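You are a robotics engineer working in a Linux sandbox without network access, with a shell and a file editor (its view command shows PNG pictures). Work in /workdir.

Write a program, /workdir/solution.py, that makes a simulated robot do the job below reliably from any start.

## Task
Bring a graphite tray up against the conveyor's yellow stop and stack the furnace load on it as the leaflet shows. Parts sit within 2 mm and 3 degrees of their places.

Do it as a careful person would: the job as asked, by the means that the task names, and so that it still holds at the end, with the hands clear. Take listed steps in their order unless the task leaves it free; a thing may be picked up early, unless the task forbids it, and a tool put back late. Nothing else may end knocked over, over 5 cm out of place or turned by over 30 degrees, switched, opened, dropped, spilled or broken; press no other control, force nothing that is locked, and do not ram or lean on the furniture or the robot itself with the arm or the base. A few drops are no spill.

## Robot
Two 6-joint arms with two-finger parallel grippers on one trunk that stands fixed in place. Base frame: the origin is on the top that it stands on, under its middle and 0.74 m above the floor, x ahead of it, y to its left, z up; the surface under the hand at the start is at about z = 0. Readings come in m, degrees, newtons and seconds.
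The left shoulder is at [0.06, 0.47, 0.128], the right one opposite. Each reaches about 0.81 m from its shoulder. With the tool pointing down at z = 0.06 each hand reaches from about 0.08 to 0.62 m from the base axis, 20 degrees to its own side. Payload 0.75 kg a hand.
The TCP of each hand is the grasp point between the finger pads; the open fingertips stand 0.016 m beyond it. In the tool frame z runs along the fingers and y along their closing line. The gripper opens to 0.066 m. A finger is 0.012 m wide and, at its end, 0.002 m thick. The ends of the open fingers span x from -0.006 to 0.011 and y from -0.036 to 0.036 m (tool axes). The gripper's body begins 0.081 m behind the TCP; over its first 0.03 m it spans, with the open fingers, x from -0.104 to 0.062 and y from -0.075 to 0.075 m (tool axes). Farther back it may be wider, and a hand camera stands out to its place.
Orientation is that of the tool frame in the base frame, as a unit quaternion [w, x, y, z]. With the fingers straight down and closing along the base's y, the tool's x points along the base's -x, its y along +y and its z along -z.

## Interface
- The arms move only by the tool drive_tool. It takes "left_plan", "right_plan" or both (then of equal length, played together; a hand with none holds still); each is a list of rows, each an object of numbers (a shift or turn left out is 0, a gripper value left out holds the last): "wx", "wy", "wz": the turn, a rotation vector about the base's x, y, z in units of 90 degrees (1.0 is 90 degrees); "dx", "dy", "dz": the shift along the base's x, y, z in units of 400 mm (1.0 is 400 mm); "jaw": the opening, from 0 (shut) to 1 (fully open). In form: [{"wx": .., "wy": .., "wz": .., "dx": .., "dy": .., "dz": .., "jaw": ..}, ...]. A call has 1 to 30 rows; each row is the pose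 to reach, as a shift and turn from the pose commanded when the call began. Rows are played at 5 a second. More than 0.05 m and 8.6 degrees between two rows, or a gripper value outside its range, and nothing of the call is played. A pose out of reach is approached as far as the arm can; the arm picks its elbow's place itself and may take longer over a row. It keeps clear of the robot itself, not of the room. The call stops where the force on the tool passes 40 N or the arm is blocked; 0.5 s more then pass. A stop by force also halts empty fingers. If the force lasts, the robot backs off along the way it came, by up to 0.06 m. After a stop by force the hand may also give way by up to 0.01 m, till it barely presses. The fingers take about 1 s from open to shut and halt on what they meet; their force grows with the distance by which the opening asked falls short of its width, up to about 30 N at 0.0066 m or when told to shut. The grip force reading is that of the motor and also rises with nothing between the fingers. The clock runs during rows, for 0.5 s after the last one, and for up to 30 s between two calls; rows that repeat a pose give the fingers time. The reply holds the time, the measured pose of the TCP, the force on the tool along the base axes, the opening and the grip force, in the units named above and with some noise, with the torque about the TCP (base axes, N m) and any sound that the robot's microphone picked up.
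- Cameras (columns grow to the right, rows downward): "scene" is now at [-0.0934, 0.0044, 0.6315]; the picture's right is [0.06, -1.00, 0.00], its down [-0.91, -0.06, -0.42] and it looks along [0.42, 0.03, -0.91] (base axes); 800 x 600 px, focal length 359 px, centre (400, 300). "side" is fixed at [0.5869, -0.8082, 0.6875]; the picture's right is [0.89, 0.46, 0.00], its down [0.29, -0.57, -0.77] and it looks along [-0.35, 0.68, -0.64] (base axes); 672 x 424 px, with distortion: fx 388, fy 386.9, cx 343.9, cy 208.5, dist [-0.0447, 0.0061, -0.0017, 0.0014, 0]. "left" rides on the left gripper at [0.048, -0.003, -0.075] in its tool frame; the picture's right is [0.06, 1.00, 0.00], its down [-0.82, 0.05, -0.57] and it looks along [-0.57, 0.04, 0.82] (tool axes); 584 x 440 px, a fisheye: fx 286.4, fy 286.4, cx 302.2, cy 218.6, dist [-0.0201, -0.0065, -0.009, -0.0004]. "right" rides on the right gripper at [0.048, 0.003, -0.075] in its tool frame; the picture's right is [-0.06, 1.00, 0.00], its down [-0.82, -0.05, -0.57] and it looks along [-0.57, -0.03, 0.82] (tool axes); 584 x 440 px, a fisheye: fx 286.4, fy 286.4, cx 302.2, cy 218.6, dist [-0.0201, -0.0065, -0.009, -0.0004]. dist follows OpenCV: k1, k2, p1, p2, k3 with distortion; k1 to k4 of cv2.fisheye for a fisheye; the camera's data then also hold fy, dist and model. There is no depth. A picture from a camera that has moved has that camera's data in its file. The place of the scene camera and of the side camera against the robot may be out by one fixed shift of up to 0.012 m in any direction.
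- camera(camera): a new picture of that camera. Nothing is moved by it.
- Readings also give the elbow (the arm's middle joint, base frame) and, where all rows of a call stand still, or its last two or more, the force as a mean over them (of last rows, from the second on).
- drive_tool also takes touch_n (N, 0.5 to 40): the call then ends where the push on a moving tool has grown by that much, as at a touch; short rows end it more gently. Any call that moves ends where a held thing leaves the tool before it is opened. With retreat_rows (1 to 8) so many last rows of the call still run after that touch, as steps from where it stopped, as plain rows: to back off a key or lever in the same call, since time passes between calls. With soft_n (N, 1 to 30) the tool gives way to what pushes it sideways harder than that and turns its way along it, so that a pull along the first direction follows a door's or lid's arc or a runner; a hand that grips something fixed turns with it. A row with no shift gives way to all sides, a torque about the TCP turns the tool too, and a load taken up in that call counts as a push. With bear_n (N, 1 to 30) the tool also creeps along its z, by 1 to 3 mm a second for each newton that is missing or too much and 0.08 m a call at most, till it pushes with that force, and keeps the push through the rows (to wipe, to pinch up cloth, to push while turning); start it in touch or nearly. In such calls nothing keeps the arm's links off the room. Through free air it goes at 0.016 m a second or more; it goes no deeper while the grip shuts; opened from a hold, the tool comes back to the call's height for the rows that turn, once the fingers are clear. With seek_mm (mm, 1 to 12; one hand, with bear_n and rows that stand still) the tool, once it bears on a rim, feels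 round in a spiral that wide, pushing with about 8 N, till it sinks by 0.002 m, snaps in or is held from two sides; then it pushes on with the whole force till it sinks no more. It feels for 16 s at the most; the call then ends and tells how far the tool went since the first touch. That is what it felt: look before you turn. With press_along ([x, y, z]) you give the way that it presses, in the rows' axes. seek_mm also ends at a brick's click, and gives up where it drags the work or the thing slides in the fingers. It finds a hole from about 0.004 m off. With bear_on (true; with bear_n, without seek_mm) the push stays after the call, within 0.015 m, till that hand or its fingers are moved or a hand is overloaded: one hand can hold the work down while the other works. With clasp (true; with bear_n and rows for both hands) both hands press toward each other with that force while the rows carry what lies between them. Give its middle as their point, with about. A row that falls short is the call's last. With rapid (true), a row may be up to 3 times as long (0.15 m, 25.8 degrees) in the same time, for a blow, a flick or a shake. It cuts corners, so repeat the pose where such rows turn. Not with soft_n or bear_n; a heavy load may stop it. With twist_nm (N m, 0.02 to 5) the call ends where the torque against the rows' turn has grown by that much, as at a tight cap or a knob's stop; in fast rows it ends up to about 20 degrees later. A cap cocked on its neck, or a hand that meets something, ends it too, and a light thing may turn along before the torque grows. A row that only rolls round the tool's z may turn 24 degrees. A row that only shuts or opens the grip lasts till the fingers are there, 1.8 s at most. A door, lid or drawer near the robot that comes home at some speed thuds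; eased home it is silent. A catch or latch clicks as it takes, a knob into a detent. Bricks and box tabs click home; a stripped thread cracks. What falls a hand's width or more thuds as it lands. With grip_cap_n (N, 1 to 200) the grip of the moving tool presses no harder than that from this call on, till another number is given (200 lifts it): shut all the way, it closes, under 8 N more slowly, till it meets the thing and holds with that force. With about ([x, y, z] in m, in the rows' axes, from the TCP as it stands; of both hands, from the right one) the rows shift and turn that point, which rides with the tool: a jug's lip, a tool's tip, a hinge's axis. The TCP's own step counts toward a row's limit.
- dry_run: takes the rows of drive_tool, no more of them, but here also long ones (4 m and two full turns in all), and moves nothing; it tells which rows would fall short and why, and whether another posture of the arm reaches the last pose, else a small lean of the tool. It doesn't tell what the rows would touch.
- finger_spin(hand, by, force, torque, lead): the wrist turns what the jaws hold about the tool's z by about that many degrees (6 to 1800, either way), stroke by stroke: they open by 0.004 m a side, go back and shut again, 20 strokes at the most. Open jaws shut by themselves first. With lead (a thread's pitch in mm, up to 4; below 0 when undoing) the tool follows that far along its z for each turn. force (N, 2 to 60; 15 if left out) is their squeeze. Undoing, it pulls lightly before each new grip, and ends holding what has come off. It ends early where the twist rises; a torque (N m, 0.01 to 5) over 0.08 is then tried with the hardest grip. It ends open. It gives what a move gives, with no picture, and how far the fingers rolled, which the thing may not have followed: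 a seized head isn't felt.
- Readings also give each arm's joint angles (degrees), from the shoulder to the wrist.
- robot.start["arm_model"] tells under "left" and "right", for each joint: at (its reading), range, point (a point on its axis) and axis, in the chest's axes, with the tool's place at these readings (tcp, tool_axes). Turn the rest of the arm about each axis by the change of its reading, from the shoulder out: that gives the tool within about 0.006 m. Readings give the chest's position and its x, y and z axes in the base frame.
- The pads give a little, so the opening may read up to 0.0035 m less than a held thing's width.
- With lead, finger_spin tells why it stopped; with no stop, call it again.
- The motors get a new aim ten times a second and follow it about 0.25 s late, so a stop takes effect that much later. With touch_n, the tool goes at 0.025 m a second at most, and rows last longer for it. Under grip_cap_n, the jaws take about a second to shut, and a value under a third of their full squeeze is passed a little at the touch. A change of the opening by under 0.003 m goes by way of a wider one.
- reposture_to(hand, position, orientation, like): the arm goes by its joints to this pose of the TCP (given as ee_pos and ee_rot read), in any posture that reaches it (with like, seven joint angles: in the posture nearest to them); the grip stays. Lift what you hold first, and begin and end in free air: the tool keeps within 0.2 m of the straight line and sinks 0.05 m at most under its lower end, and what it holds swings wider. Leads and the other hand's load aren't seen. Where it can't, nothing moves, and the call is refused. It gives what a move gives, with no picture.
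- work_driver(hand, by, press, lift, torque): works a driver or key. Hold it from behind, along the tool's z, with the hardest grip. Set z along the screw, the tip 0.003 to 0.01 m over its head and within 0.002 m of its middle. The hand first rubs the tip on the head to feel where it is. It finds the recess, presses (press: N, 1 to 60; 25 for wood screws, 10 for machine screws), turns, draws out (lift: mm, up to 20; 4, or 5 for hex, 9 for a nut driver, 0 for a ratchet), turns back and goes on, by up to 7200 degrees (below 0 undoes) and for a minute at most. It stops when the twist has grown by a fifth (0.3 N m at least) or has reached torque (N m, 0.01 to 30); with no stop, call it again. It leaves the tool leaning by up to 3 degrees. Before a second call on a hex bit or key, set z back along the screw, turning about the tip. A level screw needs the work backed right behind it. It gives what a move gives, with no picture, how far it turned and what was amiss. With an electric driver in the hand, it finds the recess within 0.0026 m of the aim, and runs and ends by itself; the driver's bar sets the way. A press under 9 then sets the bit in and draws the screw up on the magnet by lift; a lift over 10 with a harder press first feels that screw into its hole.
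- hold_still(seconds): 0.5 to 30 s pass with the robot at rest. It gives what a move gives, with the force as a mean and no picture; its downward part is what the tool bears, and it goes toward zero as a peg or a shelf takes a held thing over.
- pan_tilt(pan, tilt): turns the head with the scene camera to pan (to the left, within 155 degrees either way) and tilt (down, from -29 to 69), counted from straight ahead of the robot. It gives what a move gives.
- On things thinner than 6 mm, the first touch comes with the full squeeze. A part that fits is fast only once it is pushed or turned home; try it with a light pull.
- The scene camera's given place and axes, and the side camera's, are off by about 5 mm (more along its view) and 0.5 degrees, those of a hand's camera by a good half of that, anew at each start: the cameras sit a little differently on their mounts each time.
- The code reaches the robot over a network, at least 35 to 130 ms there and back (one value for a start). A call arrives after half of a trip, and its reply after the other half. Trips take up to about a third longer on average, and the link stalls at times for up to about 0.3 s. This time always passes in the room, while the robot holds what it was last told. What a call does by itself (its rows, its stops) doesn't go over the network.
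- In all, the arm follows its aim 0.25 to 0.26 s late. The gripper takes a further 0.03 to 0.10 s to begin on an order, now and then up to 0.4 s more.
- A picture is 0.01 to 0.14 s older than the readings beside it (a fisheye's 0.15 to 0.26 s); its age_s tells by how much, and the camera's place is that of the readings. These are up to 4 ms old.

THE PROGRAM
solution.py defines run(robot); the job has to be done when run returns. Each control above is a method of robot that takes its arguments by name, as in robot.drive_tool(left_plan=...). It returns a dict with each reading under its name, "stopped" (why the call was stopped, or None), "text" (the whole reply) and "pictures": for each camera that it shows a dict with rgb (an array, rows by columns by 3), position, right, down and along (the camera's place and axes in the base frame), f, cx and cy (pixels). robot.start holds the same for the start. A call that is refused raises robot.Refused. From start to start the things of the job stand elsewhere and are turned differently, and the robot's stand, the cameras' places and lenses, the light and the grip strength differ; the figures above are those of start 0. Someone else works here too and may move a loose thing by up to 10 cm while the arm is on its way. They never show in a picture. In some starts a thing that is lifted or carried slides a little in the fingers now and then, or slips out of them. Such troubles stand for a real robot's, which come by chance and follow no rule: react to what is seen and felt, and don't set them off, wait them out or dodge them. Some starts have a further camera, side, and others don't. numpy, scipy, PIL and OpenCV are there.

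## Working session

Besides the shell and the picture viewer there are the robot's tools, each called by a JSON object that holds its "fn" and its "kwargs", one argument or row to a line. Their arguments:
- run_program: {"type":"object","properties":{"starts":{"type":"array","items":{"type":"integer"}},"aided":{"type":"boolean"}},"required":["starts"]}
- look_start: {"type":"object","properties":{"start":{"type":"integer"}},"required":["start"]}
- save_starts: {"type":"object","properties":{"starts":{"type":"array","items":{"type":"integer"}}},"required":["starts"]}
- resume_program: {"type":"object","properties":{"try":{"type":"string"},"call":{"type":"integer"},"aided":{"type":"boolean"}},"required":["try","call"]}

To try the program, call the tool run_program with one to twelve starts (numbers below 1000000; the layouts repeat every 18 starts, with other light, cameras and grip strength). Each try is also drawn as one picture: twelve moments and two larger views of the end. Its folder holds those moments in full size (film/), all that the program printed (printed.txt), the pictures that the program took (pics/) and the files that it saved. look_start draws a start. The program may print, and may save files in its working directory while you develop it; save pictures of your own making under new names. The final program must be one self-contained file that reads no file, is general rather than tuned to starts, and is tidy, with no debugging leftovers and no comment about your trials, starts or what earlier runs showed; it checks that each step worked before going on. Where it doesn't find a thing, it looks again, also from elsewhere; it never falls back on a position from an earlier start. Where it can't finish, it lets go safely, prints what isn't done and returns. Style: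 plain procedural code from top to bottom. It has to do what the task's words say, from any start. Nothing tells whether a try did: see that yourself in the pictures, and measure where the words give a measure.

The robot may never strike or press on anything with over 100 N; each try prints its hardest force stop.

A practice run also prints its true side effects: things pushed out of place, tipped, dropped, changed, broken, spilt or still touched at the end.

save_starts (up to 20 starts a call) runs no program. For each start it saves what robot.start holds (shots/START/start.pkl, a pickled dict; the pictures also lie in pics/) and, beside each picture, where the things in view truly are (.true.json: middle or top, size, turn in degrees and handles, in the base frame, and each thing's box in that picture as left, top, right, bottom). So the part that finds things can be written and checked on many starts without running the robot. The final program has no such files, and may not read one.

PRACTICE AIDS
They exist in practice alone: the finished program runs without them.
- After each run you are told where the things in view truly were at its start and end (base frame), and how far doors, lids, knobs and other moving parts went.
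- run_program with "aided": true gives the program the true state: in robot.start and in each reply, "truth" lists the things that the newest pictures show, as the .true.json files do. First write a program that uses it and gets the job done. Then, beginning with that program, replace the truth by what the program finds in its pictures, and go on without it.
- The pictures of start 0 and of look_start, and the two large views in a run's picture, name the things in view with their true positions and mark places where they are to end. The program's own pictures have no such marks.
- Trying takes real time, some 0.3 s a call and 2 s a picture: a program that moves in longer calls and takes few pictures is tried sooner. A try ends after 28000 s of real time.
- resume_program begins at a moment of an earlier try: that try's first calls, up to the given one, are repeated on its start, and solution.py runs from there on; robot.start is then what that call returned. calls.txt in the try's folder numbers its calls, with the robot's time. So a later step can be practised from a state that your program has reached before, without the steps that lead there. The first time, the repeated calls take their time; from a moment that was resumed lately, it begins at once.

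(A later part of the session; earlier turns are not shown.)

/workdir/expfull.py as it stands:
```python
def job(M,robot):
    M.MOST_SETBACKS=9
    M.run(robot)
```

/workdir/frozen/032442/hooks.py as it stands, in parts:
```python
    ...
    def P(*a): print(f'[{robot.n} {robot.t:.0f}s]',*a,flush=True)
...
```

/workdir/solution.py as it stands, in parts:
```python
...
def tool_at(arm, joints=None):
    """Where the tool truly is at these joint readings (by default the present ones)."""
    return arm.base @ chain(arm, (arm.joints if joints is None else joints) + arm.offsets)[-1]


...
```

{"fn": "run_program", "kwargs": {
  "starts": [1000,1001,1002,1003,1004,1005,1006,1007,1008,1009,1010,1011]
}}

```text
start 1000: the program ran to its end; ended at 1306 s after 596 calls; force stops 0; side effects: none; picture: runs/019_start1000/film.png
truly, at the start (base frame, m): pocketed graphite tray middle [0.3, 0.165, 0.06], turned -89.0 degrees; pocketed graphite tray middle [0.3, 0.448, 0.06], turned -91.0 degrees; thick iron ring middle [0.13, -0.06, 0.007], turned 109.0 degrees; flanged iron bush middle [0.559, -0.374, 0.011], turned -97.0 degrees; thick iron ring middle [0.021, -0.111, 0.007], turned -164.0 degrees; flanged iron bush middle [0.398, -0.43, 0.011], turned -85.0 degrees; thick iron ring middle [0.267, -0.411, 0.007], turned -74.0 degrees; flanged iron bush middle [0.424, -0.363, 0.011], turned -84.0 degrees; thick iron ring middle [0.225, -0.093, 0.007], turned -16.0 degrees; flanged iron bush middle [0.449, -0.29, 0.011], turned -57.0 degrees; thick iron ring middle [0.28, -0.172, 0.007], turned -102.0 degrees; flanged iron bush middle [0.325, -0.113, 0.011], turned 105.0 degrees; thick iron ring middle [0.346, -0.325, 0.007], turned -107.0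 degrees; flanged iron bush middle [0.332, -0.39, 0.011], turned 14.0 degrees; ceramic post middle [0.397, -0.167, 0.02], turned -159.0 degrees; ceramic post middle [0.195, -0.16, 0.02], turned 110.0 degrees
truly, at the end (base frame, m): pocketed graphite tray middle [0.3, 0.08, 0.06], turned -90.0 degrees; pocketed graphite tray middle [0.3, 0.079, 0.098], turned -90.0 degrees; thick iron ring middle [0.347, 0.138, 0.057], turned 145.0 degrees; flanged iron bush middle [0.253, 0.021, 0.099], turned -22.0 degrees; thick iron ring middle [0.252, 0.022, 0.057], turned 172.0 degrees; flanged iron bush middle [0.252, 0.078, 0.099], turned -14.0 degrees; thick iron ring middle [0.348, 0.079, 0.057], turned -29.0 degrees; flanged iron bush middle [0.347, 0.138, 0.099], turned 19.0 degrees; thick iron ring middle [0.349, 0.021, 0.057], turned -45.0 degrees; flanged iron bush middle [0.348, 0.079, 0.099], turned -27.0 degrees; thick iron ring middle [0.253, 0.078, 0.057], turned -80.0 degrees; flanged iron bush middle [0.349, 0.021, 0.099], turned 120.0 degrees; thick iron ring middle [0.251, 0.137, 0.057], turned -68.0 degrees; flanged iron bush middle [0.251, 0.138, 0.099], turned 112.0 degrees; ceramic post middle [0.367, -0.024, 0.07], turned -145.0 degrees; ceramic post middle [0.365, 0.183, 0.07], turned 139.0 degrees
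Setback: the tray has slipped out of the left hand.
Setback: the left arm was stopped (stopped in row 1 (left hand): the held thing left the tool; the commanded pose is now the measured one).
Setback: the bush is no longer where it was.
The load is stacked against the stop.

start 1001: the program ran to its end; ended at 1206 s after 598 calls; force stops 0; side effects: none; picture: runs/019_start1001/film.png
truly, at the start (base frame, m): pocketed graphite tray middle [0.3, 0.115, 0.06], turned -89.0 degrees; pocketed graphite tray middle [0.3, 0.398, 0.06], turned -91.0 degrees; thick iron ring middle [0.064, -0.066, 0.007], turned -73.0 degrees; flanged iron bush middle [0.116, 0.093, 0.011], turned -33.0 degrees; thick iron ring middle [0.177, -0.242, 0.007], turned 112.0 degrees; flanged iron bush middle [0.441, -0.377, 0.011], turned 94.0 degrees; thick iron ring middle [0.068, -0.329, 0.007], turned -116.0 degrees; flanged iron bush middle [0.249, -0.316, 0.011], turned -99.0 degrees; thick iron ring middle [0.139, -0.067, 0.007], turned 33.0 degrees; flanged iron bush middle [0.426, -0.037, 0.011], turned 111.0 degrees; thick iron ring middle [0.396, -0.26, 0.007], turned -155.0 degrees; flanged iron bush middle [0.322, -0.324, 0.011], turned -79.0 degrees; thick iron ring middle [0.187, -0.379, 0.007], turned -2.0 degrees; flanged iron bush middle [0.6, -0.331, 0.011], turned -100.0 degrees; ceramic post middle [0.303, -0.479, 0.02], turned -36.0 degrees; ceramic post middle [0.39, -0.381, 0.02], turned -16.0 degrees
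truly, at the end (base frame, m): pocketed graphite tray middle [0.3, 0.029, 0.06], turned -90.0 degrees; pocketed graphite tray middle [0.3, 0.03, 0.098], turned -90.0 degrees; thick iron ring middle [0.252, -0.028, 0.057], turned -29.0 degrees; flanged iron bush middle [0.347, 0.089, 0.099], turned -12.0 degrees; thick iron ring middle [0.252, 0.086, 0.057], turned 120.0 degrees; flanged iron bush middle [0.347, 0.029, 0.099], turned 132.0 degrees; thick iron ring middle [0.347, -0.03, 0.057], turned -47.0 degrees; flanged iron bush middle [0.252, -0.029, 0.099], turned -77.0 degrees; thick iron ring middle [0.347, 0.088, 0.057], turned 56.0 degrees; flanged iron bush middle [0.347, -0.029, 0.099], turned 175.0 degrees; thick iron ring middle [0.348, 0.029, 0.057], turned -134.0 degrees; flanged iron bush middle [0.252, 0.031, 0.099], turned -41.0 degrees; thick iron ring middle [0.253, 0.029, 0.057], turned 33.0 degrees; flanged iron bush middle [0.252, 0.088, 0.099], turned -45.0 degrees; ceramic post middle [0.365, -0.075, 0.07], turned 25.0 degrees; ceramic post middle [0.366, 0.134, 0.07], turned 82.0 degrees
The load is stacked against the stop.

start 1002: the program ran to its end; ended at 1095 s after 532 calls; force stops 0; side effects: none; picture: runs/019_start1002/film.png
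truly, at the start (base frame, m): pocketed graphite tray middle [0.3, 0.115, 0.06], turned -89.0 degrees; pocketed graphite tray middle [0.3, 0.398, 0.06], turned -91.0 degrees; thick iron ring middle [0.073, -0.224, 0.007], turned -72.0 degrees; flanged iron bush middle [0.158, -0.038, 0.011], turned -174.0 degrees; thick iron ring middle [0.197, -0.315, 0.007], turned -3.0 degrees; flanged iron bush middle [0.361, -0.176, 0.011], turned 70.0 degrees; thick iron ring middle [0.24, -0.396, 0.007], turned -81.0 degrees; flanged iron bush middle [0.554, -0.16, 0.011], turned 36.0 degrees; thick iron ring middle [0.195, -0.154, 0.007], turned -49.0 degrees; flanged iron bush middle [0.136, -0.319, 0.011], turned -31.0 degrees; thick iron ring middle [0.214, -0.254, 0.007], turned 144.0 degrees; flanged iron bush middle [0.339, -0.303, 0.011], turned -83.0 degrees; thick iron ring middle [0.283, -0.295, 0.007], turned 158.0 degrees; flanged iron bush middle [0.36, -0.357, 0.011], turned -47.0 degrees; ceramic post middle [0.492, -0.324, 0.02], turned 153.0 degrees; ceramic post middle [0.489, -0.094, 0.02], turned 55.0 degrees
truly, at the end (base frame, m): pocketed graphite tray middle [0.3, 0.03, 0.06], turned -90.0 degrees; pocketed graphite tray middle [0.301, 0.029, 0.098], turned -90.0 degrees; thick iron ring middle [0.348, 0.088, 0.057], turned -104.0 degrees; flanged iron bush middle [0.348, 0.088, 0.099], turned 149.0 degrees; thick iron ring middle [0.254, 0.088, 0.057], turned 22.0 degrees; flanged iron bush middle [0.252, 0.029, 0.099], turned 92.0 degrees; thick iron ring middle [0.253, 0.029, 0.057], turned -30.0 degrees; flanged iron bush middle [0.252, 0.088, 0.099], turned 71.0 degrees; thick iron ring middle [0.348, 0.03, 0.057], turned -49.0 degrees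; flanged iron bush middle [0.349, -0.028, 0.099], turned -40.0 degrees; flanged iron bush middle [0.349, 0.03, 0.099], turned -52.0 degrees; thick iron ring middle [0.348, -0.029, 0.057], turned -180.0 degrees; flanged iron bush middle [0.252, -0.028, 0.099], turned -2.0 degrees; ceramic post middle [0.366, 0.134, 0.07], turned 114.0 degrees; ceramic post middle [0.235, -0.074, 0.07], turned 77.0 degrees; ceramic post middle [0.366, -0.074, 0.07], turned 59.0 degrees
Setback: the right hand missed the bush.
The load is stacked against the stop.

start 1003: the program ran to its end; ended at 1210 s after 595 calls; force stops 0; side effects: none; picture: runs/019_start1003/film.png
truly, at the start (base frame, m): pocketed graphite tray middle [0.3, 0.115, 0.06], turned -89.0 degrees; pocketed graphite tray middle [0.3, 0.398, 0.06], turned -91.0 degrees; thick iron ring middle [0.098, 0.011, 0.007], turned 66.0 degrees; flanged iron bush middle [0.182, -0.166, 0.011], turned 0.0 degrees; thick iron ring middle [0.158, -0.307, 0.007], turned 51.0 degrees; flanged iron bush middle [0.302, -0.438, 0.011], turned 173.0 degrees; thick iron ring middle [0.236, -0.225, 0.007], turned -15.0 degrees; flanged iron bush middle [0.345, -0.492, 0.011], turned 47.0 degrees; thick iron ring middle [0.398, -0.24, 0.007], turned 49.0 degrees; flanged iron bush middle [0.422, 0.101, 0.011], turned -72.0 degrees; thick iron ring middle [0.239, -0.282, 0.007], turned -175.0 degrees; flanged iron bush middle [0.129, -0.23, 0.011], turned 64.0 degrees; thick iron ring middle [0.399, -0.3, 0.007], turned 150.0 degrees; flanged iron bush middle [0.213, -0.482, 0.011], turned -157.0 degrees; ceramic post middle [0.433, -0.492, 0.02], turned 47.0 degrees; ceramic post middle [0.522, -0.384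, 0.02], turned -4.0 degrees
truly, at the end (base frame, m): pocketed graphite tray middle [0.301, 0.03, 0.06], turned -90.0 degrees; pocketed graphite tray middle [0.3, 0.029, 0.098], turned -90.0 degrees; thick iron ring middle [0.35, 0.087, 0.057], turned 114.0 degrees; flanged iron bush middle [0.251, 0.028, 0.099], turned -7.0 degrees; thick iron ring middle [0.348, 0.029, 0.057], turned 44.0 degrees; flanged iron bush middle [0.252, -0.029, 0.099], turned -135.0 degrees; thick iron ring middle [0.253, 0.029, 0.057], turned 0.0 degrees; flanged iron bush middle [0.348, 0.028, 0.099], turned 107.0 degrees; thick iron ring middle [0.252, -0.03, 0.057], turned 73.0 degrees; flanged iron bush middle [0.348, 0.087, 0.099], turned -117.0 degrees; thick iron ring middle [0.349, -0.029, 0.057], turned -160.0 degrees; flanged iron bush middle [0.253, 0.088, 0.099], turned 65.0 degrees; flanged iron bush middle [0.347, -0.03, 0.099], turned -96.0 degrees; ceramic post middle [0.367, 0.133, 0.07], turned 168.0 degrees; ceramic post middle [0.234, 0.133, 0.07], turned 56.0 degrees; ceramic post middle [0.235, -0.075, 0.07], turned 28.0 degrees
The load is stacked against the stop.

start 1004: the program ran to its end; ended at 1304 s after 633 calls; force stops 0; side effects: none; picture: runs/019_start1004/film.png
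truly, at the start (base frame, m): pocketed graphite tray middle [0.302, 0.121, 0.06], turned -89.0 degrees; pocketed graphite tray middle [0.3, 0.398, 0.06], turned -91.0 degrees; thick iron ring middle [0.083, -0.087, 0.007], turned -101.0 degrees; flanged iron bush middle [0.258, -0.382, 0.011], turned -112.0 degrees; thick iron ring middle [0.151, -0.131, 0.007], turned 180.0 degrees; flanged iron bush middle [0.172, -0.021, 0.011], turned -38.0 degrees; thick iron ring middle [0.221, -0.314, 0.007], turned -77.0 degrees; flanged iron bush middle [0.567, -0.25, 0.011], turned 120.0 degrees; thick iron ring middle [0.263, -0.192, 0.007], turned -161.0 degrees; flanged iron bush middle [0.381, -0.363, 0.011], turned 110.0 degrees; thick iron ring middle [0.316, -0.274, 0.007], turned -178.0 degrees; flanged iron bush middle [0.566, -0.316, 0.011], turned 59.0 degrees; thick iron ring middle [0.368, -0.218, 0.007], turned -34.0 degrees; flanged iron bush middle [0.141, -0.227, 0.011], turned -30.0 degrees; ceramic post middle [0.305, -0.134, 0.02], turned -151.0 degrees; ceramic post middle [0.445, -0.123, 0.02], turned -114.0 degrees
truly, at the end (base frame, m): pocketed graphite tray middle [0.3, 0.029, 0.06], turned -90.0 degrees; pocketed graphite tray middle [0.299, 0.03, 0.098], turned -90.0 degrees; thick iron ring middle [0.252, -0.03, 0.057], turned -8.0 degrees; flanged iron bush middle [0.252, 0.03, 0.099], turned -77.0 degrees; thick iron ring middle [0.348, 0.087, 0.057], turned 164.0 degrees; flanged iron bush middle [0.347, 0.088, 0.099], turned -96.0 degrees; thick iron ring middle [0.252, 0.088, 0.057], turned -57.0 degrees; flanged iron bush middle [0.348, -0.028, 0.099], turned 161.0 degrees; thick iron ring middle [0.251, 0.028, 0.057], turned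 -139.0 degrees; flanged iron bush middle [0.252, 0.087, 0.099], turned 168.0 degrees; thick iron ring middle [0.347, 0.03, 0.057], turned -150.0 degrees; flanged iron bush middle [0.347, 0.029, 0.099], turned 100.0 degrees; thick iron ring middle [0.347, -0.03, 0.057], turned -18.0 degrees; flanged iron bush middle [0.251, -0.029, 0.099], turned -43.0 degrees; ceramic post middle [0.234, 0.134, 0.07], turned -153.0 degrees; ceramic post middle [0.365, 0.134, 0.07], turned -39.0 degrees
Setback: the two trays were not found.
The load is stacked against the stop.

start 1005: the program ran to its end; ended at 1043 s after 513 calls; force stops 0; side effects: none; picture: runs/019_start1005/film.png
truly, at the start (base frame, m): pocketed graphite tray middle [0.3, 0.115, 0.06], turned -89.0 degrees; pocketed graphite tray middle [0.3, 0.398, 0.06], turned -91.0 degrees; thick iron ring middle [0.345, -0.2, 0.007], turned 81.0 degrees; flanged iron bush middle [0.077, -0.278, 0.011], turned 59.0 degrees; thick iron ring middle [0.258, -0.197, 0.007], turned 20.0 degrees; flanged iron bush middle [0.525, -0.222, 0.011], turned -51.0 degrees; thick iron ring middle [0.189, -0.271, 0.007], turned -114.0 degrees; flanged iron bush middle [0.145, -0.2, 0.011], turned -122.0 degrees; thick iron ring middle [0.396, -0.142, 0.007], turned -40.0 degrees; flanged iron bush middle [0.385, -0.5, 0.011], turned 110.0 degrees; thick iron ring middle [0.412, -0.212, 0.007], turned -127.0 degrees; flanged iron bush middle [0.464, -0.379, 0.011], turned 131.0 degrees; thick iron ring middle [0.369, -0.369, 0.007], turned 173.0 degrees; flanged iron bush middle [0.423, -0.301, 0.011], turned 143.0 degrees; ceramic post middle [0.11, 0.022, 0.02], turned 143.0 degrees; ceramic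 post middle [0.597, -0.387, 0.02], turned 68.0 degrees
truly, at the end (base frame, m): pocketed graphite tray middle [0.299, 0.03, 0.06], turned -90.0 degrees; pocketed graphite tray middle [0.299, 0.029, 0.098], turned -90.0 degrees; thick iron ring middle [0.347, 0.088, 0.057], turned 105.0 degrees; flanged iron bush middle [0.25, 0.029, 0.099], turned -19.0 degrees; thick iron ring middle [0.348, 0.029, 0.057], turned 20.0 degrees; flanged iron bush middle [0.348, 0.087, 0.099], turned -18.0 degrees; thick iron ring middle [0.252, 0.087, 0.057], turned -98.0 degrees; flanged iron bush middle [0.252, 0.088, 0.099], turned -121.0 degrees; thick iron ring middle [0.252, -0.029, 0.057], turned -77.0 degrees; flanged iron bush middle [0.348, -0.029, 0.099], turned 169.0 degrees; thick iron ring middle [0.347, -0.029, 0.057], turned -111.0 degrees; flanged iron bush middle [0.348, 0.029, 0.099], turned 176.0 degrees; thick iron ring middle [0.252, 0.029, 0.057], turned -134.0 degrees; flanged iron bush middle [0.251, -0.03, 0.099], turned 176.0 degrees; ceramic post middle [0.366, 0.134, 0.07], turned 107.0 degrees; ceramic post middle [0.233, 0.133, 0.07], turned 129.0 degrees
The load is stacked against the stop.

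start 1006: the program ran to its end; ended at 1282 s after 605 calls; force stops 1, the hardest at 40 N; side effects: none; picture: runs/019_start1006/film.png
truly, at the start (base frame, m): pocketed graphite tray middle [0.3, 0.065, 0.06], turned -89.0 degrees; pocketed graphite tray middle [0.3, 0.348, 0.06], turned -91.0 degrees; thick iron ring middle [0.257, -0.312, 0.007], turned 30.0 degrees; flanged iron bush middle [0.109, -0.122, 0.011], turned -87.0 degrees; thick iron ring middle [0.13, -0.3, 0.007], turned -17.0 degrees; flanged iron bush middle [0.421, -0.401, 0.011], turned -13.0 degrees; thick iron ring middle [0.208, -0.405, 0.007], turned -103.0 degrees; flanged iron bush middle [0.287, -0.454, 0.011], turned 63.0 degrees; thick iron ring middle [0.161, -0.202, 0.007], turned -84.0 degrees; flanged iron bush middle [0.226, -0.25, 0.011], turned 9.0 degrees; thick iron ring middle [0.359, -0.315, 0.007], turned -13.0 degrees; flanged iron bush middle [0.329, -0.234, 0.011], turned -156.0 degrees; thick iron ring middle [0.291, -0.394, 0.007], turned -162.0 degrees; flanged iron bush middle [0.436, -0.077, 0.011], turned 167.0 degrees; ceramic post middle [0.47, -0.182, 0.02], turned 72.0 degrees; ceramic post middle [0.405, -0.252, 0.02], turned -176.0 degrees
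truly, at the end (base frame, m): pocketed graphite tray middle [0.299, -0.021, 0.06], turned -90.0 degrees; pocketed graphite tray middle [0.299, -0.022, 0.098], turned -90.0 degrees; thick iron ring middle [0.347, -0.022, 0.057], turned 45.0 degrees; flanged iron bush middle [0.346, 0.037, 0.099], turned -58.0 degrees; flanged iron bush middle [0.348, -0.022, 0.099], turned 24.0 degrees; thick iron ring middle [0.251, -0.022, 0.057], turned -67.0 degrees; flanged iron bush middle [0.347, -0.08, 0.099], turned 115.0 degrees; flanged iron bush middle [0.25, -0.024, 0.099], turned 16.0 degrees; thick iron ring middle [0.348, 0.037, 0.057], turned 16.0 degrees; flanged iron bush middle [0.25, 0.035, 0.099], turned -127.0 degrees; thick iron ring middle [0.252, -0.079, 0.057], turned -110.0 degrees; flanged iron bush middle [0.25, -0.081, 0.099], turned -126.0 degrees; ceramic post middle [0.232, -0.125, 0.07], turned 102.0 degrees; ceramic post middle [0.364, 0.083, 0.07], turned -146.0 degrees; ceramic post middle [0.233, 0.083, 0.07], turned 31.0 degrees; ceramic post middle [0.364, -0.125, 0.07], turned -62.0 degrees
Setback: the left arm was stopped (stopped in row 5 (left hand): the force on the tool passed its limit at 40 N (the readings are from after the stop); the commanded pose is now the measured one).
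The load is stacked against the stop.

start 1007: the program ran to its end; ended at 1123 s after 571 calls; force stops 0; side effects: none; picture: runs/019_start1007/film.png
truly, at the start (base frame, m): pocketed graphite tray middle [0.3, 0.115, 0.06], turned -89.0 degrees; pocketed graphite tray middle [0.3, 0.398, 0.06], turned -91.0 degrees; thick iron ring middle [0.061, -0.089, 0.007], turned -127.0 degrees; flanged iron bush middle [0.559, -0.122, 0.011], turned -44.0 degrees; thick iron ring middle [0.048, -0.193, 0.007], turned 4.0 degrees; flanged iron bush middle [0.56, -0.339, 0.011], turned -133.0 degrees; thick iron ring middle [0.201, -0.354, 0.007], turned 93.0 degrees; flanged iron bush middle [0.252, -0.297, 0.011], turned -17.0 degrees; thick iron ring middle [0.347, -0.189, 0.007], turned 148.0 degrees; flanged iron bush middle [0.355, -0.388, 0.011], turned 3.0 degrees; thick iron ring middle [0.23, -0.16, 0.007], turned -178.0 degrees; flanged iron bush middle [0.472, -0.4, 0.011], turned -93.0 degrees; thick iron ring middle [0.313, -0.293, 0.007], turned -14.0 degrees; flanged iron bush middle [0.089, -0.347, 0.011], turned 107.0 degrees; ceramic post middle [0.449, -0.28, 0.02], turned 122.0 degrees; ceramic post middle [0.309, -0.47, 0.02], turned -114.0 degrees
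truly, at the end (base frame, m): pocketed graphite tray middle [0.301, 0.03, 0.06], turned -90.0 degrees; pocketed graphite tray middle [0.3, 0.03, 0.098], turned -90.0 degrees; thick iron ring middle [0.252, -0.03, 0.057], turned -37.0 degrees; flanged iron bush middle [0.349, -0.027, 0.099], turned -20.0 degrees; thick iron ring middle [0.253, 0.088, 0.057], turned -18.0 degrees; flanged iron bush middle [0.349, 0.089, 0.099], turned -86.0 degrees; thick iron ring middle [0.349, -0.029, 0.057], turned 100.0 degrees; flanged iron bush middle [0.348, 0.03, 0.099], turned -3.0 degrees; thick iron ring middle [0.349, 0.029, 0.057], turned 165.0 degrees; flanged iron bush middle [0.253, 0.087, 0.099], turned 56.0 degrees; thick iron ring middle [0.349, 0.089, 0.057], turned -178.0 degrees; flanged iron bush middle [0.251, 0.029, 0.099], turned -25.0 degrees; thick iron ring middle [0.253, 0.03, 0.057], turned 24.0 degrees; flanged iron bush middle [0.252, -0.028, 0.099], turned 36.0 degrees; ceramic post middle [0.234, 0.133, 0.07], turned 168.0 degrees; ceramic post middle [0.366, -0.075, 0.07], turned -176.0 degrees
Setback: the tray cannot be made out.
The load is stacked against the stop.

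start 1008: the program ran to its end; ended at 1669 s after 879 calls; force stops 0; side effects: none; picture: runs/019_start1008/film.png
truly, at the start (base frame, m): pocketed graphite tray middle [0.3, 0.115, 0.06], turned -89.0 degrees; pocketed graphite tray middle [0.3, 0.398, 0.06], turned -91.0 degrees; thick iron ring middle [0.259, -0.205, 0.007], turned -65.0 degrees; flanged iron bush middle [0.482, -0.214, 0.011], turned -36.0 degrees; thick iron ring middle [0.132, -0.152, 0.007], turned 174.0 degrees; flanged iron bush middle [0.133, -0.36, 0.011], turned 28.0 degrees; thick iron ring middle [0.241, -0.386, 0.007], turned -3.0 degrees; flanged iron bush middle [0.524, -0.361, 0.011], turned 65.0 degrees; thick iron ring middle [0.382, -0.226, 0.007], turned 37.0 degrees; flanged iron bush middle [0.475, -0.48, 0.011], turned -104.0 degrees; thick iron ring middle [0.411, -0.164, 0.007], turned 154.0 degrees; flanged iron bush middle [0.156, -0.229, 0.011], turned -54.0 degrees; thick iron ring middle [0.374, -0.313, 0.007], turned 77.0 degrees; flanged iron bush middle [0.434, -0.37, 0.011], turned -7.0 degrees; ceramic post middle [0.318, -0.312, 0.02], turned -16.0 degrees; ceramic post middle [0.318, -0.37, 0.02], turned -54.0 degrees
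truly, at the end (base frame, m): pocketed graphite tray middle [0.299, 0.03, 0.06], turned -90.0 degrees; pocketed graphite tray middle [0.299, 0.03, 0.098], turned -90.0 degrees; thick iron ring middle [0.251, 0.029, 0.057], turned -65.0 degrees; flanged iron bush middle [0.348, 0.031, 0.099], turned -12.0 degrees; thick iron ring middle [0.346, 0.089, 0.057], turned -156.0 degrees; flanged iron bush middle [0.133, -0.36, 0.011], turned 28.0 degrees; thick iron ring middle [0.347, 0.031, 0.057], turned 26.0 degrees; flanged iron bush middle [0.347, 0.088, 0.099], turned 110.0 degrees; thick iron ring middle [0.347, -0.03, 0.057], turned 45.0 degrees; flanged iron bush middle [0.251, 0.089, 0.099], turned -32.0 degrees; flanged iron bush middle [0.252, 0.03, 0.099], turned -62.0 degrees; thick iron ring middle [0.251, 0.088, 0.057], turned 121.0 degrees; flanged iron bush middle [0.347, -0.027, 0.099], turned 24.0 degrees; ceramic post middle [0.364, 0.135, 0.07], turned 65.0 degrees; ceramic post middle [0.233, -0.074, 0.07], turned -1.0 degrees; ceramic post middle [0.364, -0.075, 0.07], turned -68.0 degrees
Setback: the right arm was stopped (stopped in row 12 (right hand): the held thing left the tool; the commanded pose is now the measured one).
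Setback: the right arm was stopped (stopped in row 12 (right hand): the held thing left the tool; the commanded pose is now the measured one).
Setback: the bush is no longer where it was.
Setback: the right hand did not get to its grip.
Setback: the right hand did not get to its grip.
Setback: the right hand did not get to its grip.
Setback: the right hand did not get to its grip.
Setback: the right hand did not get to its grip.
Setback: the right hand did not get to its grip.
Setback: the right hand did not get to its grip.
Setback: the right hand did not get to its grip.
Setback: the right hand did not get to its grip.
Setback: the right hand did not get to its grip.
Setback: the right hand did not get to its grip.
Setback: the right hand did not get to its grip.
Setback: the right hand did not get to its grip.
Setback: the right hand did not get to its grip.
Setback: the right hand did not get to its grip.
Setback: the right hand did not get to its grip.
Setback: the right hand did not get to its grip.
Setback: the right hand did not get to its grip.
Setback: the right hand did not get to its grip.
Setback: the right hand did not get to its grip.
Setback: the right hand did not get to its grip.
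Setback: the right hand did not get to its grip.
Setback: the right hand did not get to its grip.
Giving up: the right hand did not get to its grip.
Not done: loading the bushes; leaving the stack against the stop.

start 1009: the program ran to its end; ended at 1827 s after 890 calls; force stops 0; side effects: none; picture: runs/019_start1009/film.png
truly, at the start (base frame, m): pocketed graphite tray middle [0.301, 0.131, 0.06], turned -90.0 degrees; pocketed graphite tray middle [0.3, 0.398, 0.06], turned -91.0 degrees; thick iron ring middle [0.112, -0.181, 0.007], turned -156.0 degrees; flanged iron bush middle [0.407, -0.139, 0.011], turned -103.0 degrees; thick iron ring middle [0.227, -0.298, 0.007], turned 14.0 degrees; flanged iron bush middle [0.553, -0.199, 0.011], turned -36.0 degrees; thick iron ring middle [0.165, -0.34, 0.007], turned 158.0 degrees; flanged iron bush middle [0.141, -0.079, 0.011], turned 14.0 degrees; thick iron ring middle [0.339, -0.176, 0.007], turned -91.0 degrees; flanged iron bush middle [0.43, -0.28, 0.011], turned 25.0 degrees; thick iron ring middle [0.251, -0.241, 0.007], turned -174.0 degrees; flanged iron bush middle [0.42, -0.014, 0.011], turned -117.0 degrees; thick iron ring middle [0.322, -0.251, 0.007], turned -130.0 degrees; flanged iron bush middle [0.174, -0.401, 0.011], turned -168.0 degrees; ceramic post middle [0.378, -0.302, 0.02], turned 89.0 degrees; ceramic post middle [0.323, -0.436, 0.02], turned 31.0 degrees
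truly, at the end (base frame, m): pocketed graphite tray middle [0.3, 0.03, 0.06], turned -90.0 degrees; pocketed graphite tray middle [0.3, 0.03, 0.098], turned -90.0 degrees; thick iron ring middle [0.252, 0.087, 0.057], turned -161.0 degrees; flanged iron bush middle [0.349, -0.028, 0.099], turned -155.0 degrees; thick iron ring middle [0.349, 0.089, 0.057], turned 31.0 degrees; flanged iron bush middle [0.251, 0.087, 0.099], turned 0.0 degrees; thick iron ring middle [0.253, 0.029, 0.057], turned 174.0 degrees; flanged iron bush middle [0.347, 0.089, 0.099], turned 50.0 degrees; thick iron ring middle [0.348, -0.029, 0.057], turned -83.0 degrees; flanged iron bush middle [0.252, 0.029, 0.099], turned 66.0 degrees; thick iron ring middle [0.348, 0.029, 0.057], turned -175.0 degrees; flanged iron bush middle [0.349, 0.03, 0.099], turned -56.0 degrees; thick iron ring middle [0.251, -0.03, 0.057], turned -107.0 degrees; flanged iron bush middle [0.174, -0.401, 0.011], turned -168.0 degrees; ceramic post middle [0.235, -0.075, 0.07], turned 143.0 degrees; ceramic post middle [0.366, 0.134, 0.07], turned 99.0 degrees
Setback: the ring has slipped out of the right hand.
Setback: the left arm was stopped (stopped in row 12 (left hand): the held thing left the tool; the commanded pose is now the measured one).
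Setback: the right hand did not get to its grip.
Setback: the right hand did not get to its grip.
Setback: the right hand did not get to its grip.
Setback: the right hand did not get to its grip.
Setback: the right hand did not get to its grip.
Setback: the right hand did not get to its grip.
Setback: the right hand did not get to its grip.
Setback: the right hand did not get to its grip.
Setback: the right hand did not get to its grip.
Setback: the right hand did not get to its grip.
Setback: the right hand did not get to its grip.
Setback: the right hand did not get to its grip.
Setback: the right hand did not get to its grip.
Setback: the right hand did not get to its grip.
Setback: the right hand did not get to its grip.
Setback: the right hand did not get to its grip.
Setback: the right hand did not get to its grip.
Setback: the right hand did not get to its grip.
Setback: the right hand did not get to its grip.
Setback: the right hand did not get to its grip.
Setback: the right hand did not get to its grip.
Setback: the right hand did not get to its grip.
Setback: the right hand did not get to its grip.
Setback: the right hand did not get to its grip.
Giving up: the right hand did not get to its grip.
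Not done: loading the bushes; leaving the stack against the stop.

start 1010: the program ran to its end; ended at 1157 s after 539 calls; force stops 0; side effects: none; picture: runs/019_start1010/film.png
truly, at the start (base frame, m): pocketed graphite tray middle [0.3, 0.115, 0.06], turned -89.0 degrees; pocketed graphite tray middle [0.3, 0.398, 0.06], turned -91.0 degrees; thick iron ring middle [0.164, -0.165, 0.007], turned -174.0 degrees; flanged iron bush middle [0.571, -0.225, 0.011], turned -143.0 degrees; thick iron ring middle [0.127, -0.242, 0.007], turned -179.0 degrees; flanged iron bush middle [0.292, -0.408, 0.011], turned 163.0 degrees; thick iron ring middle [0.26, -0.287, 0.007], turned -168.0 degrees; flanged iron bush middle [0.521, -0.304, 0.011], turned 30.0 degrees; thick iron ring middle [0.387, -0.189, 0.007], turned -68.0 degrees; flanged iron bush middle [0.349, -0.49, 0.011], turned -112.0 degrees; thick iron ring middle [0.295, -0.159, 0.007], turned -37.0 degrees; flanged iron bush middle [0.548, -0.125, 0.011], turned -28.0 degrees; thick iron ring middle [0.466, -0.341, 0.007], turned 75.0 degrees; flanged iron bush middle [0.094, -0.145, 0.011], turned 109.0 degrees; ceramic post middle [0.245, -0.129, 0.02], turned -69.0 degrees; ceramic post middle [0.392, -0.138, 0.02], turned 55.0 degrees
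truly, at the end (base frame, m): pocketed graphite tray middle [0.299, 0.029, 0.06], turned -90.0 degrees; pocketed graphite tray middle [0.299, 0.029, 0.098], turned -90.0 degrees; thick iron ring middle [0.348, -0.029, 0.057], turned 160.0 degrees; flanged iron bush middle [0.251, 0.03, 0.099], turned -85.0 degrees; thick iron ring middle [0.348, 0.088, 0.057], turned 165.0 degrees; flanged iron bush middle [0.347, 0.029, 0.099], turned -161.0 degrees; thick iron ring middle [0.348, 0.03, 0.057], turned -153.0 degrees; flanged iron bush middle [0.251, 0.088, 0.099], turned 74.0 degrees; thick iron ring middle [0.252, 0.03, 0.057], turned -31.0 degrees; flanged iron bush middle [0.348, -0.028, 0.099], turned -46.0 degrees; thick iron ring middle [0.251, -0.029, 0.057], turned -67.0 degrees; flanged iron bush middle [0.251, -0.029, 0.099], turned 69.0 degrees; thick iron ring middle [0.252, 0.087, 0.057], turned 128.0 degrees; flanged iron bush middle [0.346, 0.089, 0.099], turned 136.0 degrees; ceramic post middle [0.234, -0.075, 0.07], turned -99.0 degrees; ceramic post middle [0.234, 0.133, 0.07], turned 47.0 degrees
Setback: the bush is no longer where it was.
Setback: the bush is no longer where it was.
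Setback: the tray cannot be made out.
The load is stacked against the stop.

start 1011: the program ran to its end; ended at 1150 s after 575 calls; force stops 0; side effects: none; picture: runs/019_start1011/film.png
truly, at the start (base frame, m): pocketed graphite tray middle [0.3, 0.115, 0.06], turned -89.0 degrees; pocketed graphite tray middle [0.3, 0.398, 0.06], turned -91.0 degrees; thick iron ring middle [0.048, -0.081, 0.007], turned -106.0 degrees; flanged iron bush middle [0.169, 0.15, 0.011], turned 71.0 degrees; thick iron ring middle [0.177, -0.225, 0.007], turned -144.0 degrees; flanged iron bush middle [0.353, -0.226, 0.011], turned 31.0 degrees; thick iron ring middle [0.191, -0.392, 0.007], turned -3.0 degrees; flanged iron bush middle [0.61, -0.364, 0.011], turned -179.0 degrees; thick iron ring middle [0.241, -0.219, 0.007], turned -96.0 degrees; flanged iron bush middle [0.612, -0.293, 0.011], turned -81.0 degrees; thick iron ring middle [0.22, -0.157, 0.007], turned -163.0 degrees; flanged iron bush middle [0.55, -0.208, 0.011], turned -109.0 degrees; thick iron ring middle [0.265, -0.355, 0.007], turned -149.0 degrees; flanged iron bush middle [0.566, -0.153, 0.011], turned -66.0 degrees; ceramic post middle [0.373, -0.316, 0.02], turned -64.0 degrees; ceramic post middle [0.31, -0.147, 0.02], turned -92.0 degrees
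truly, at the end (base frame, m): pocketed graphite tray middle [0.3, 0.03, 0.06], turned -90.0 degrees; pocketed graphite tray middle [0.3, 0.031, 0.098], turned -90.0 degrees; thick iron ring middle [0.252, -0.029, 0.057], turned -144.0 degrees; flanged iron bush middle [0.348, 0.09, 0.099], turned 19.0 degrees; thick iron ring middle [0.347, -0.028, 0.057], turned -165.0 degrees; flanged iron bush middle [0.252, 0.03, 0.099], turned 61.0 degrees; flanged iron bush middle [0.347, 0.03, 0.099], turned -134.0 degrees; thick iron ring middle [0.251, 0.089, 0.057], turned -82.0 degrees; flanged iron bush middle [0.348, -0.027, 0.099], turned -22.0 degrees; thick iron ring middle [0.348, 0.03, 0.057], turned -164.0 degrees; flanged iron bush middle [0.252, 0.089, 0.099], turned -66.0 degrees; thick iron ring middle [0.349, 0.089, 0.057], turned -118.0 degrees; flanged iron bush middle [0.253, -0.027, 0.099], turned -59.0 degrees; ceramic post middle [0.233, 0.134, 0.07], turned -19.0 degrees; ceramic post middle [0.234, -0.074, 0.07], turned -115.0 degrees; ceramic post middle [0.365, -0.074, 0.07], turned 162.0 degrees
The load is stacked against the stop.
```

```bash
cd /workdir; cp solution.py tmp/solution_019.py; cat >> hooks.py <<'E'
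    od=M.drive
    def dr(w,arm,path,*a,**k):
        r=od(w,arm,path,*a,**k)
        if __import__('sys')._getframe(1).f_code.co_name=='descend': P('  descent goal q',D(path[-1]).round(1),'miss',D(arm.joints-path[-1]),mm(M.tool_at(arm))-mm(M.tool_at(arm,path[-1])),'bias',D(arm.bias),'F',arm.reading[arm.name+'_ft_force'],arm.reading['text'][:0])
        return r
    M.drive=dr
E
sh mk.sh expfull.py
```

```text
(no output)
```

{"fn": "run_program", "kwargs": {
  "starts": [1008,1009,1006,1004],
  "aided": true
}}

```text
start 1008: the program ran to its end; ended at 1250 s after 636 calls; force stops 0; side effects: none; picture: runs/020_start1008/film.png
truly, at the start (base frame, m): pocketed graphite tray middle [0.3, 0.115, 0.06], turned -89.0 degrees; pocketed graphite tray middle [0.3, 0.398, 0.06], turned -91.0 degrees; thick iron ring middle [0.259, -0.205, 0.007], turned -65.0 degrees; flanged iron bush middle [0.482, -0.214, 0.011], turned -36.0 degrees; thick iron ring middle [0.132, -0.152, 0.007], turned 174.0 degrees; flanged iron bush middle [0.133, -0.36, 0.011], turned 28.0 degrees; thick iron ring middle [0.241, -0.386, 0.007], turned -3.0 degrees; flanged iron bush middle [0.524, -0.361, 0.011], turned 65.0 degrees; thick iron ring middle [0.382, -0.226, 0.007], turned 37.0 degrees; flanged iron bush middle [0.475, -0.48, 0.011], turned -104.0 degrees; thick iron ring middle [0.411, -0.164, 0.007], turned 154.0 degrees; flanged iron bush middle [0.156, -0.229, 0.011], turned -54.0 degrees; thick iron ring middle [0.374, -0.313, 0.007], turned 77.0 degrees; flanged iron bush middle [0.434, -0.37, 0.011], turned -7.0 degrees; ceramic post middle [0.318, -0.312, 0.02], turned -16.0 degrees; ceramic post middle [0.318, -0.37, 0.02], turned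 -54.0 degrees
truly, at the end (base frame, m): pocketed graphite tray middle [0.3, 0.029, 0.06], turned -90.0 degrees; pocketed graphite tray middle [0.299, 0.03, 0.098], turned -90.0 degrees; thick iron ring middle [0.347, 0.028, 0.057], turned -65.0 degrees; flanged iron bush middle [0.252, 0.03, 0.099], turned -5.0 degrees; thick iron ring middle [0.347, 0.088, 0.057], turned -156.0 degrees; flanged iron bush middle [0.133, -0.36, 0.011], turned 28.0 degrees; thick iron ring middle [0.252, 0.029, 0.057], turned 40.0 degrees; flanged iron bush middle [0.252, 0.088, 0.099], turned 124.0 degrees; thick iron ring middle [0.347, -0.03, 0.057], turned 50.0 degrees; flanged iron bush middle [0.348, 0.031, 0.099], turned -48.0 degrees; flanged iron bush middle [0.347, -0.028, 0.099], turned -70.0 degrees; thick iron ring middle [0.251, 0.088, 0.057], turned 121.0 degrees; flanged iron bush middle [0.347, 0.087, 0.099], turned 30.0 degrees; ceramic post middle [0.365, 0.134, 0.07], turned 73.0 degrees; ceramic post middle [0.233, -0.075, 0.07], turned -2.0 degrees; ceramic post middle [0.365, -0.075, 0.07], turned -61.0 degrees
[636 1250s] travel right [ 339.9 -470.   220. ] q [ -4. -94.  97.   8.  88.   1.] miss [ 2.55  3.5  -8.07  0.68  6.96  3.16]
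Not done: loading the bushes; leaving the stack against the stop.

start 1009: the program ran to its end; ended at 1170 s after 571 calls; force stops 0; side effects: none; picture: runs/020_start1009/film.png
truly, at the start (base frame, m): pocketed graphite tray middle [0.301, 0.131, 0.06], turned -90.0 degrees; pocketed graphite tray middle [0.3, 0.398, 0.06], turned -91.0 degrees; thick iron ring middle [0.112, -0.181, 0.007], turned -156.0 degrees; flanged iron bush middle [0.407, -0.139, 0.011], turned -103.0 degrees; thick iron ring middle [0.227, -0.298, 0.007], turned 14.0 degrees; flanged iron bush middle [0.553, -0.199, 0.011], turned -36.0 degrees; thick iron ring middle [0.165, -0.34, 0.007], turned 158.0 degrees; flanged iron bush middle [0.141, -0.079, 0.011], turned 14.0 degrees; thick iron ring middle [0.339, -0.176, 0.007], turned -91.0 degrees; flanged iron bush middle [0.43, -0.28, 0.011], turned 25.0 degrees; thick iron ring middle [0.251, -0.241, 0.007], turned -174.0 degrees; flanged iron bush middle [0.42, -0.014, 0.011], turned -117.0 degrees; thick iron ring middle [0.322, -0.251, 0.007], turned -130.0 degrees; flanged iron bush middle [0.174, -0.401, 0.011], turned -168.0 degrees; ceramic post middle [0.378, -0.302, 0.02], turned 89.0 degrees; ceramic post middle [0.323, -0.436, 0.02], turned 31.0 degrees
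truly, at the end (base frame, m): pocketed graphite tray middle [0.3, 0.03, 0.06], turned -90.0 degrees; pocketed graphite tray middle [0.3, 0.03, 0.098], turned -90.0 degrees; thick iron ring middle [0.349, 0.03, 0.057], turned -173.0 degrees; flanged iron bush middle [0.348, -0.029, 0.099], turned -156.0 degrees; thick iron ring middle [0.348, 0.087, 0.057], turned 30.0 degrees; flanged iron bush middle [0.349, 0.029, 0.099], turned -20.0 degrees; thick iron ring middle [0.253, 0.029, 0.057], turned 173.0 degrees; flanged iron bush middle [0.347, 0.089, 0.099], turned 46.0 degrees; thick iron ring middle [0.347, -0.029, 0.057], turned -84.0 degrees; flanged iron bush middle [0.251, 0.03, 0.099], turned 77.0 degrees; thick iron ring middle [0.253, 0.088, 0.057], turned -158.0 degrees; flanged iron bush middle [0.253, 0.089, 0.099], turned -42.0 degrees; thick iron ring middle [0.252, -0.029, 0.057], turned -103.0 degrees; flanged iron bush middle [0.251, -0.028, 0.099], turned -142.0 degrees; ceramic post middle [0.234, -0.074, 0.07], turned 143.0 degrees; ceramic post middle [0.366, 0.134, 0.07], turned 139.0 degrees
[571 1170s] travel right [ 339.8 -470.   220. ] q [ -3. -94.  96.   4.  89.  -7.] miss [-0.02 -0.64  0.04  0.18  0.3   0.03]
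The load is stacked against the stop.

start 1006: the program ran to its end; ended at 1267 s after 604 calls; force stops 0; side effects: none; picture: runs/020_start1006/film.png
truly, at the start (base frame, m): pocketed graphite tray middle [0.3, 0.065, 0.06], turned -89.0 degrees; pocketed graphite tray middle [0.3, 0.348, 0.06], turned -91.0 degrees; thick iron ring middle [0.257, -0.312, 0.007], turned 30.0 degrees; flanged iron bush middle [0.109, -0.122, 0.011], turned -87.0 degrees; thick iron ring middle [0.13, -0.3, 0.007], turned -17.0 degrees; flanged iron bush middle [0.421, -0.401, 0.011], turned -13.0 degrees; thick iron ring middle [0.208, -0.405, 0.007], turned -103.0 degrees; flanged iron bush middle [0.287, -0.454, 0.011], turned 63.0 degrees; thick iron ring middle [0.161, -0.202, 0.007], turned -84.0 degrees; flanged iron bush middle [0.226, -0.25, 0.011], turned 9.0 degrees; thick iron ring middle [0.359, -0.315, 0.007], turned -13.0 degrees; flanged iron bush middle [0.329, -0.234, 0.011], turned -156.0 degrees; thick iron ring middle [0.291, -0.394, 0.007], turned -162.0 degrees; flanged iron bush middle [0.436, -0.077, 0.011], turned 167.0 degrees; ceramic post middle [0.47, -0.182, 0.02], turned 72.0 degrees; ceramic post middle [0.405, -0.252, 0.02], turned -176.0 degrees
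truly, at the end (base frame, m): pocketed graphite tray middle [0.3, -0.021, 0.06], turned -90.0 degrees; pocketed graphite tray middle [0.3, -0.022, 0.098], turned -90.0 degrees; thick iron ring middle [0.251, -0.022, 0.057], turned 53.0 degrees; flanged iron bush middle [0.348, 0.037, 0.099], turned -72.0 degrees; flanged iron bush middle [0.253, -0.021, 0.099], turned 39.0 degrees; thick iron ring middle [0.252, -0.078, 0.057], turned -66.0 degrees; flanged iron bush middle [0.252, -0.08, 0.099], turned 130.0 degrees; flanged iron bush middle [0.349, -0.08, 0.099], turned 1.0 degrees; thick iron ring middle [0.252, 0.036, 0.057], turned 31.0 degrees; flanged iron bush middle [0.349, -0.021, 0.099], turned -142.0 degrees; thick iron ring middle [0.349, 0.037, 0.057], turned -116.0 degrees; flanged iron bush middle [0.251, 0.035, 0.099], turned -144.0 degrees; ceramic post middle [0.233, -0.125, 0.07], turned 93.0 degrees; ceramic post middle [0.365, 0.083, 0.07], turned -146.0 degrees; ceramic post middle [0.234, 0.083, 0.07], turned 31.0 degrees; ceramic post middle [0.366, -0.125, 0.07], turned -53.0 degrees
[604 1267s] travel right [ 339.9 -470.   220. ] q [ -2. -94.  97.   1.  89.   1.] miss [-0.3  -0.31 -0.23  0.14  0.46  0.09]
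The load is stacked against the stop.

start 1004: the program ran to its end; ended at 1364 s after 630 calls; force stops 0; side effects: none; picture: runs/020_start1004/film.png
truly, at the start (base frame, m): pocketed graphite tray middle [0.302, 0.121, 0.06], turned -89.0 degrees; pocketed graphite tray middle [0.3, 0.398, 0.06], turned -91.0 degrees; thick iron ring middle [0.083, -0.087, 0.007], turned -101.0 degrees; flanged iron bush middle [0.258, -0.382, 0.011], turned -112.0 degrees; thick iron ring middle [0.151, -0.131, 0.007], turned 180.0 degrees; flanged iron bush middle [0.172, -0.021, 0.011], turned -38.0 degrees; thick iron ring middle [0.221, -0.314, 0.007], turned -77.0 degrees; flanged iron bush middle [0.567, -0.25, 0.011], turned 120.0 degrees; thick iron ring middle [0.263, -0.192, 0.007], turned -161.0 degrees; flanged iron bush middle [0.381, -0.363, 0.011], turned 110.0 degrees; thick iron ring middle [0.316, -0.274, 0.007], turned -178.0 degrees; flanged iron bush middle [0.566, -0.316, 0.011], turned 59.0 degrees; thick iron ring middle [0.368, -0.218, 0.007], turned -34.0 degrees; flanged iron bush middle [0.141, -0.227, 0.011], turned -30.0 degrees; ceramic post middle [0.305, -0.134, 0.02], turned -151.0 degrees; ceramic post middle [0.445, -0.123, 0.02], turned -114.0 degrees
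truly, at the end (base frame, m): pocketed graphite tray middle [0.3, 0.029, 0.06], turned -90.0 degrees; pocketed graphite tray middle [0.3, 0.029, 0.098], turned -90.0 degrees; thick iron ring middle [0.347, 0.088, 0.057], turned -116.0 degrees; flanged iron bush middle [0.253, 0.03, 0.099], turned -61.0 degrees; thick iron ring middle [0.252, -0.029, 0.057], turned -105.0 degrees; flanged iron bush middle [0.347, 0.088, 0.099], turned -96.0 degrees; thick iron ring middle [0.252, 0.087, 0.057], turned -55.0 degrees; flanged iron bush middle [0.347, 0.029, 0.099], turned 168.0 degrees; thick iron ring middle [0.252, 0.028, 0.057], turned -131.0 degrees; flanged iron bush middle [0.254, 0.089, 0.099], turned 162.0 degrees; thick iron ring middle [0.348, 0.029, 0.057], turned -149.0 degrees; flanged iron bush middle [0.251, -0.029, 0.099], turned -55.0 degrees; thick iron ring middle [0.347, -0.029, 0.057], turned -12.0 degrees; flanged iron bush middle [0.348, -0.029, 0.099], turned -55.0 degrees; ceramic post middle [0.234, 0.134, 0.07], turned -160.0 degrees; ceramic post middle [0.365, -0.075, 0.07], turned -88.0 degrees
[630 1364s] travel right [ 340.  -469.9  220. ] q [ -2. -93.  95.   5.  88.  -3.] miss [ 0.05 -0.47  0.48  0.26  0.1   0.13]
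The load is stacked against the stop.
```

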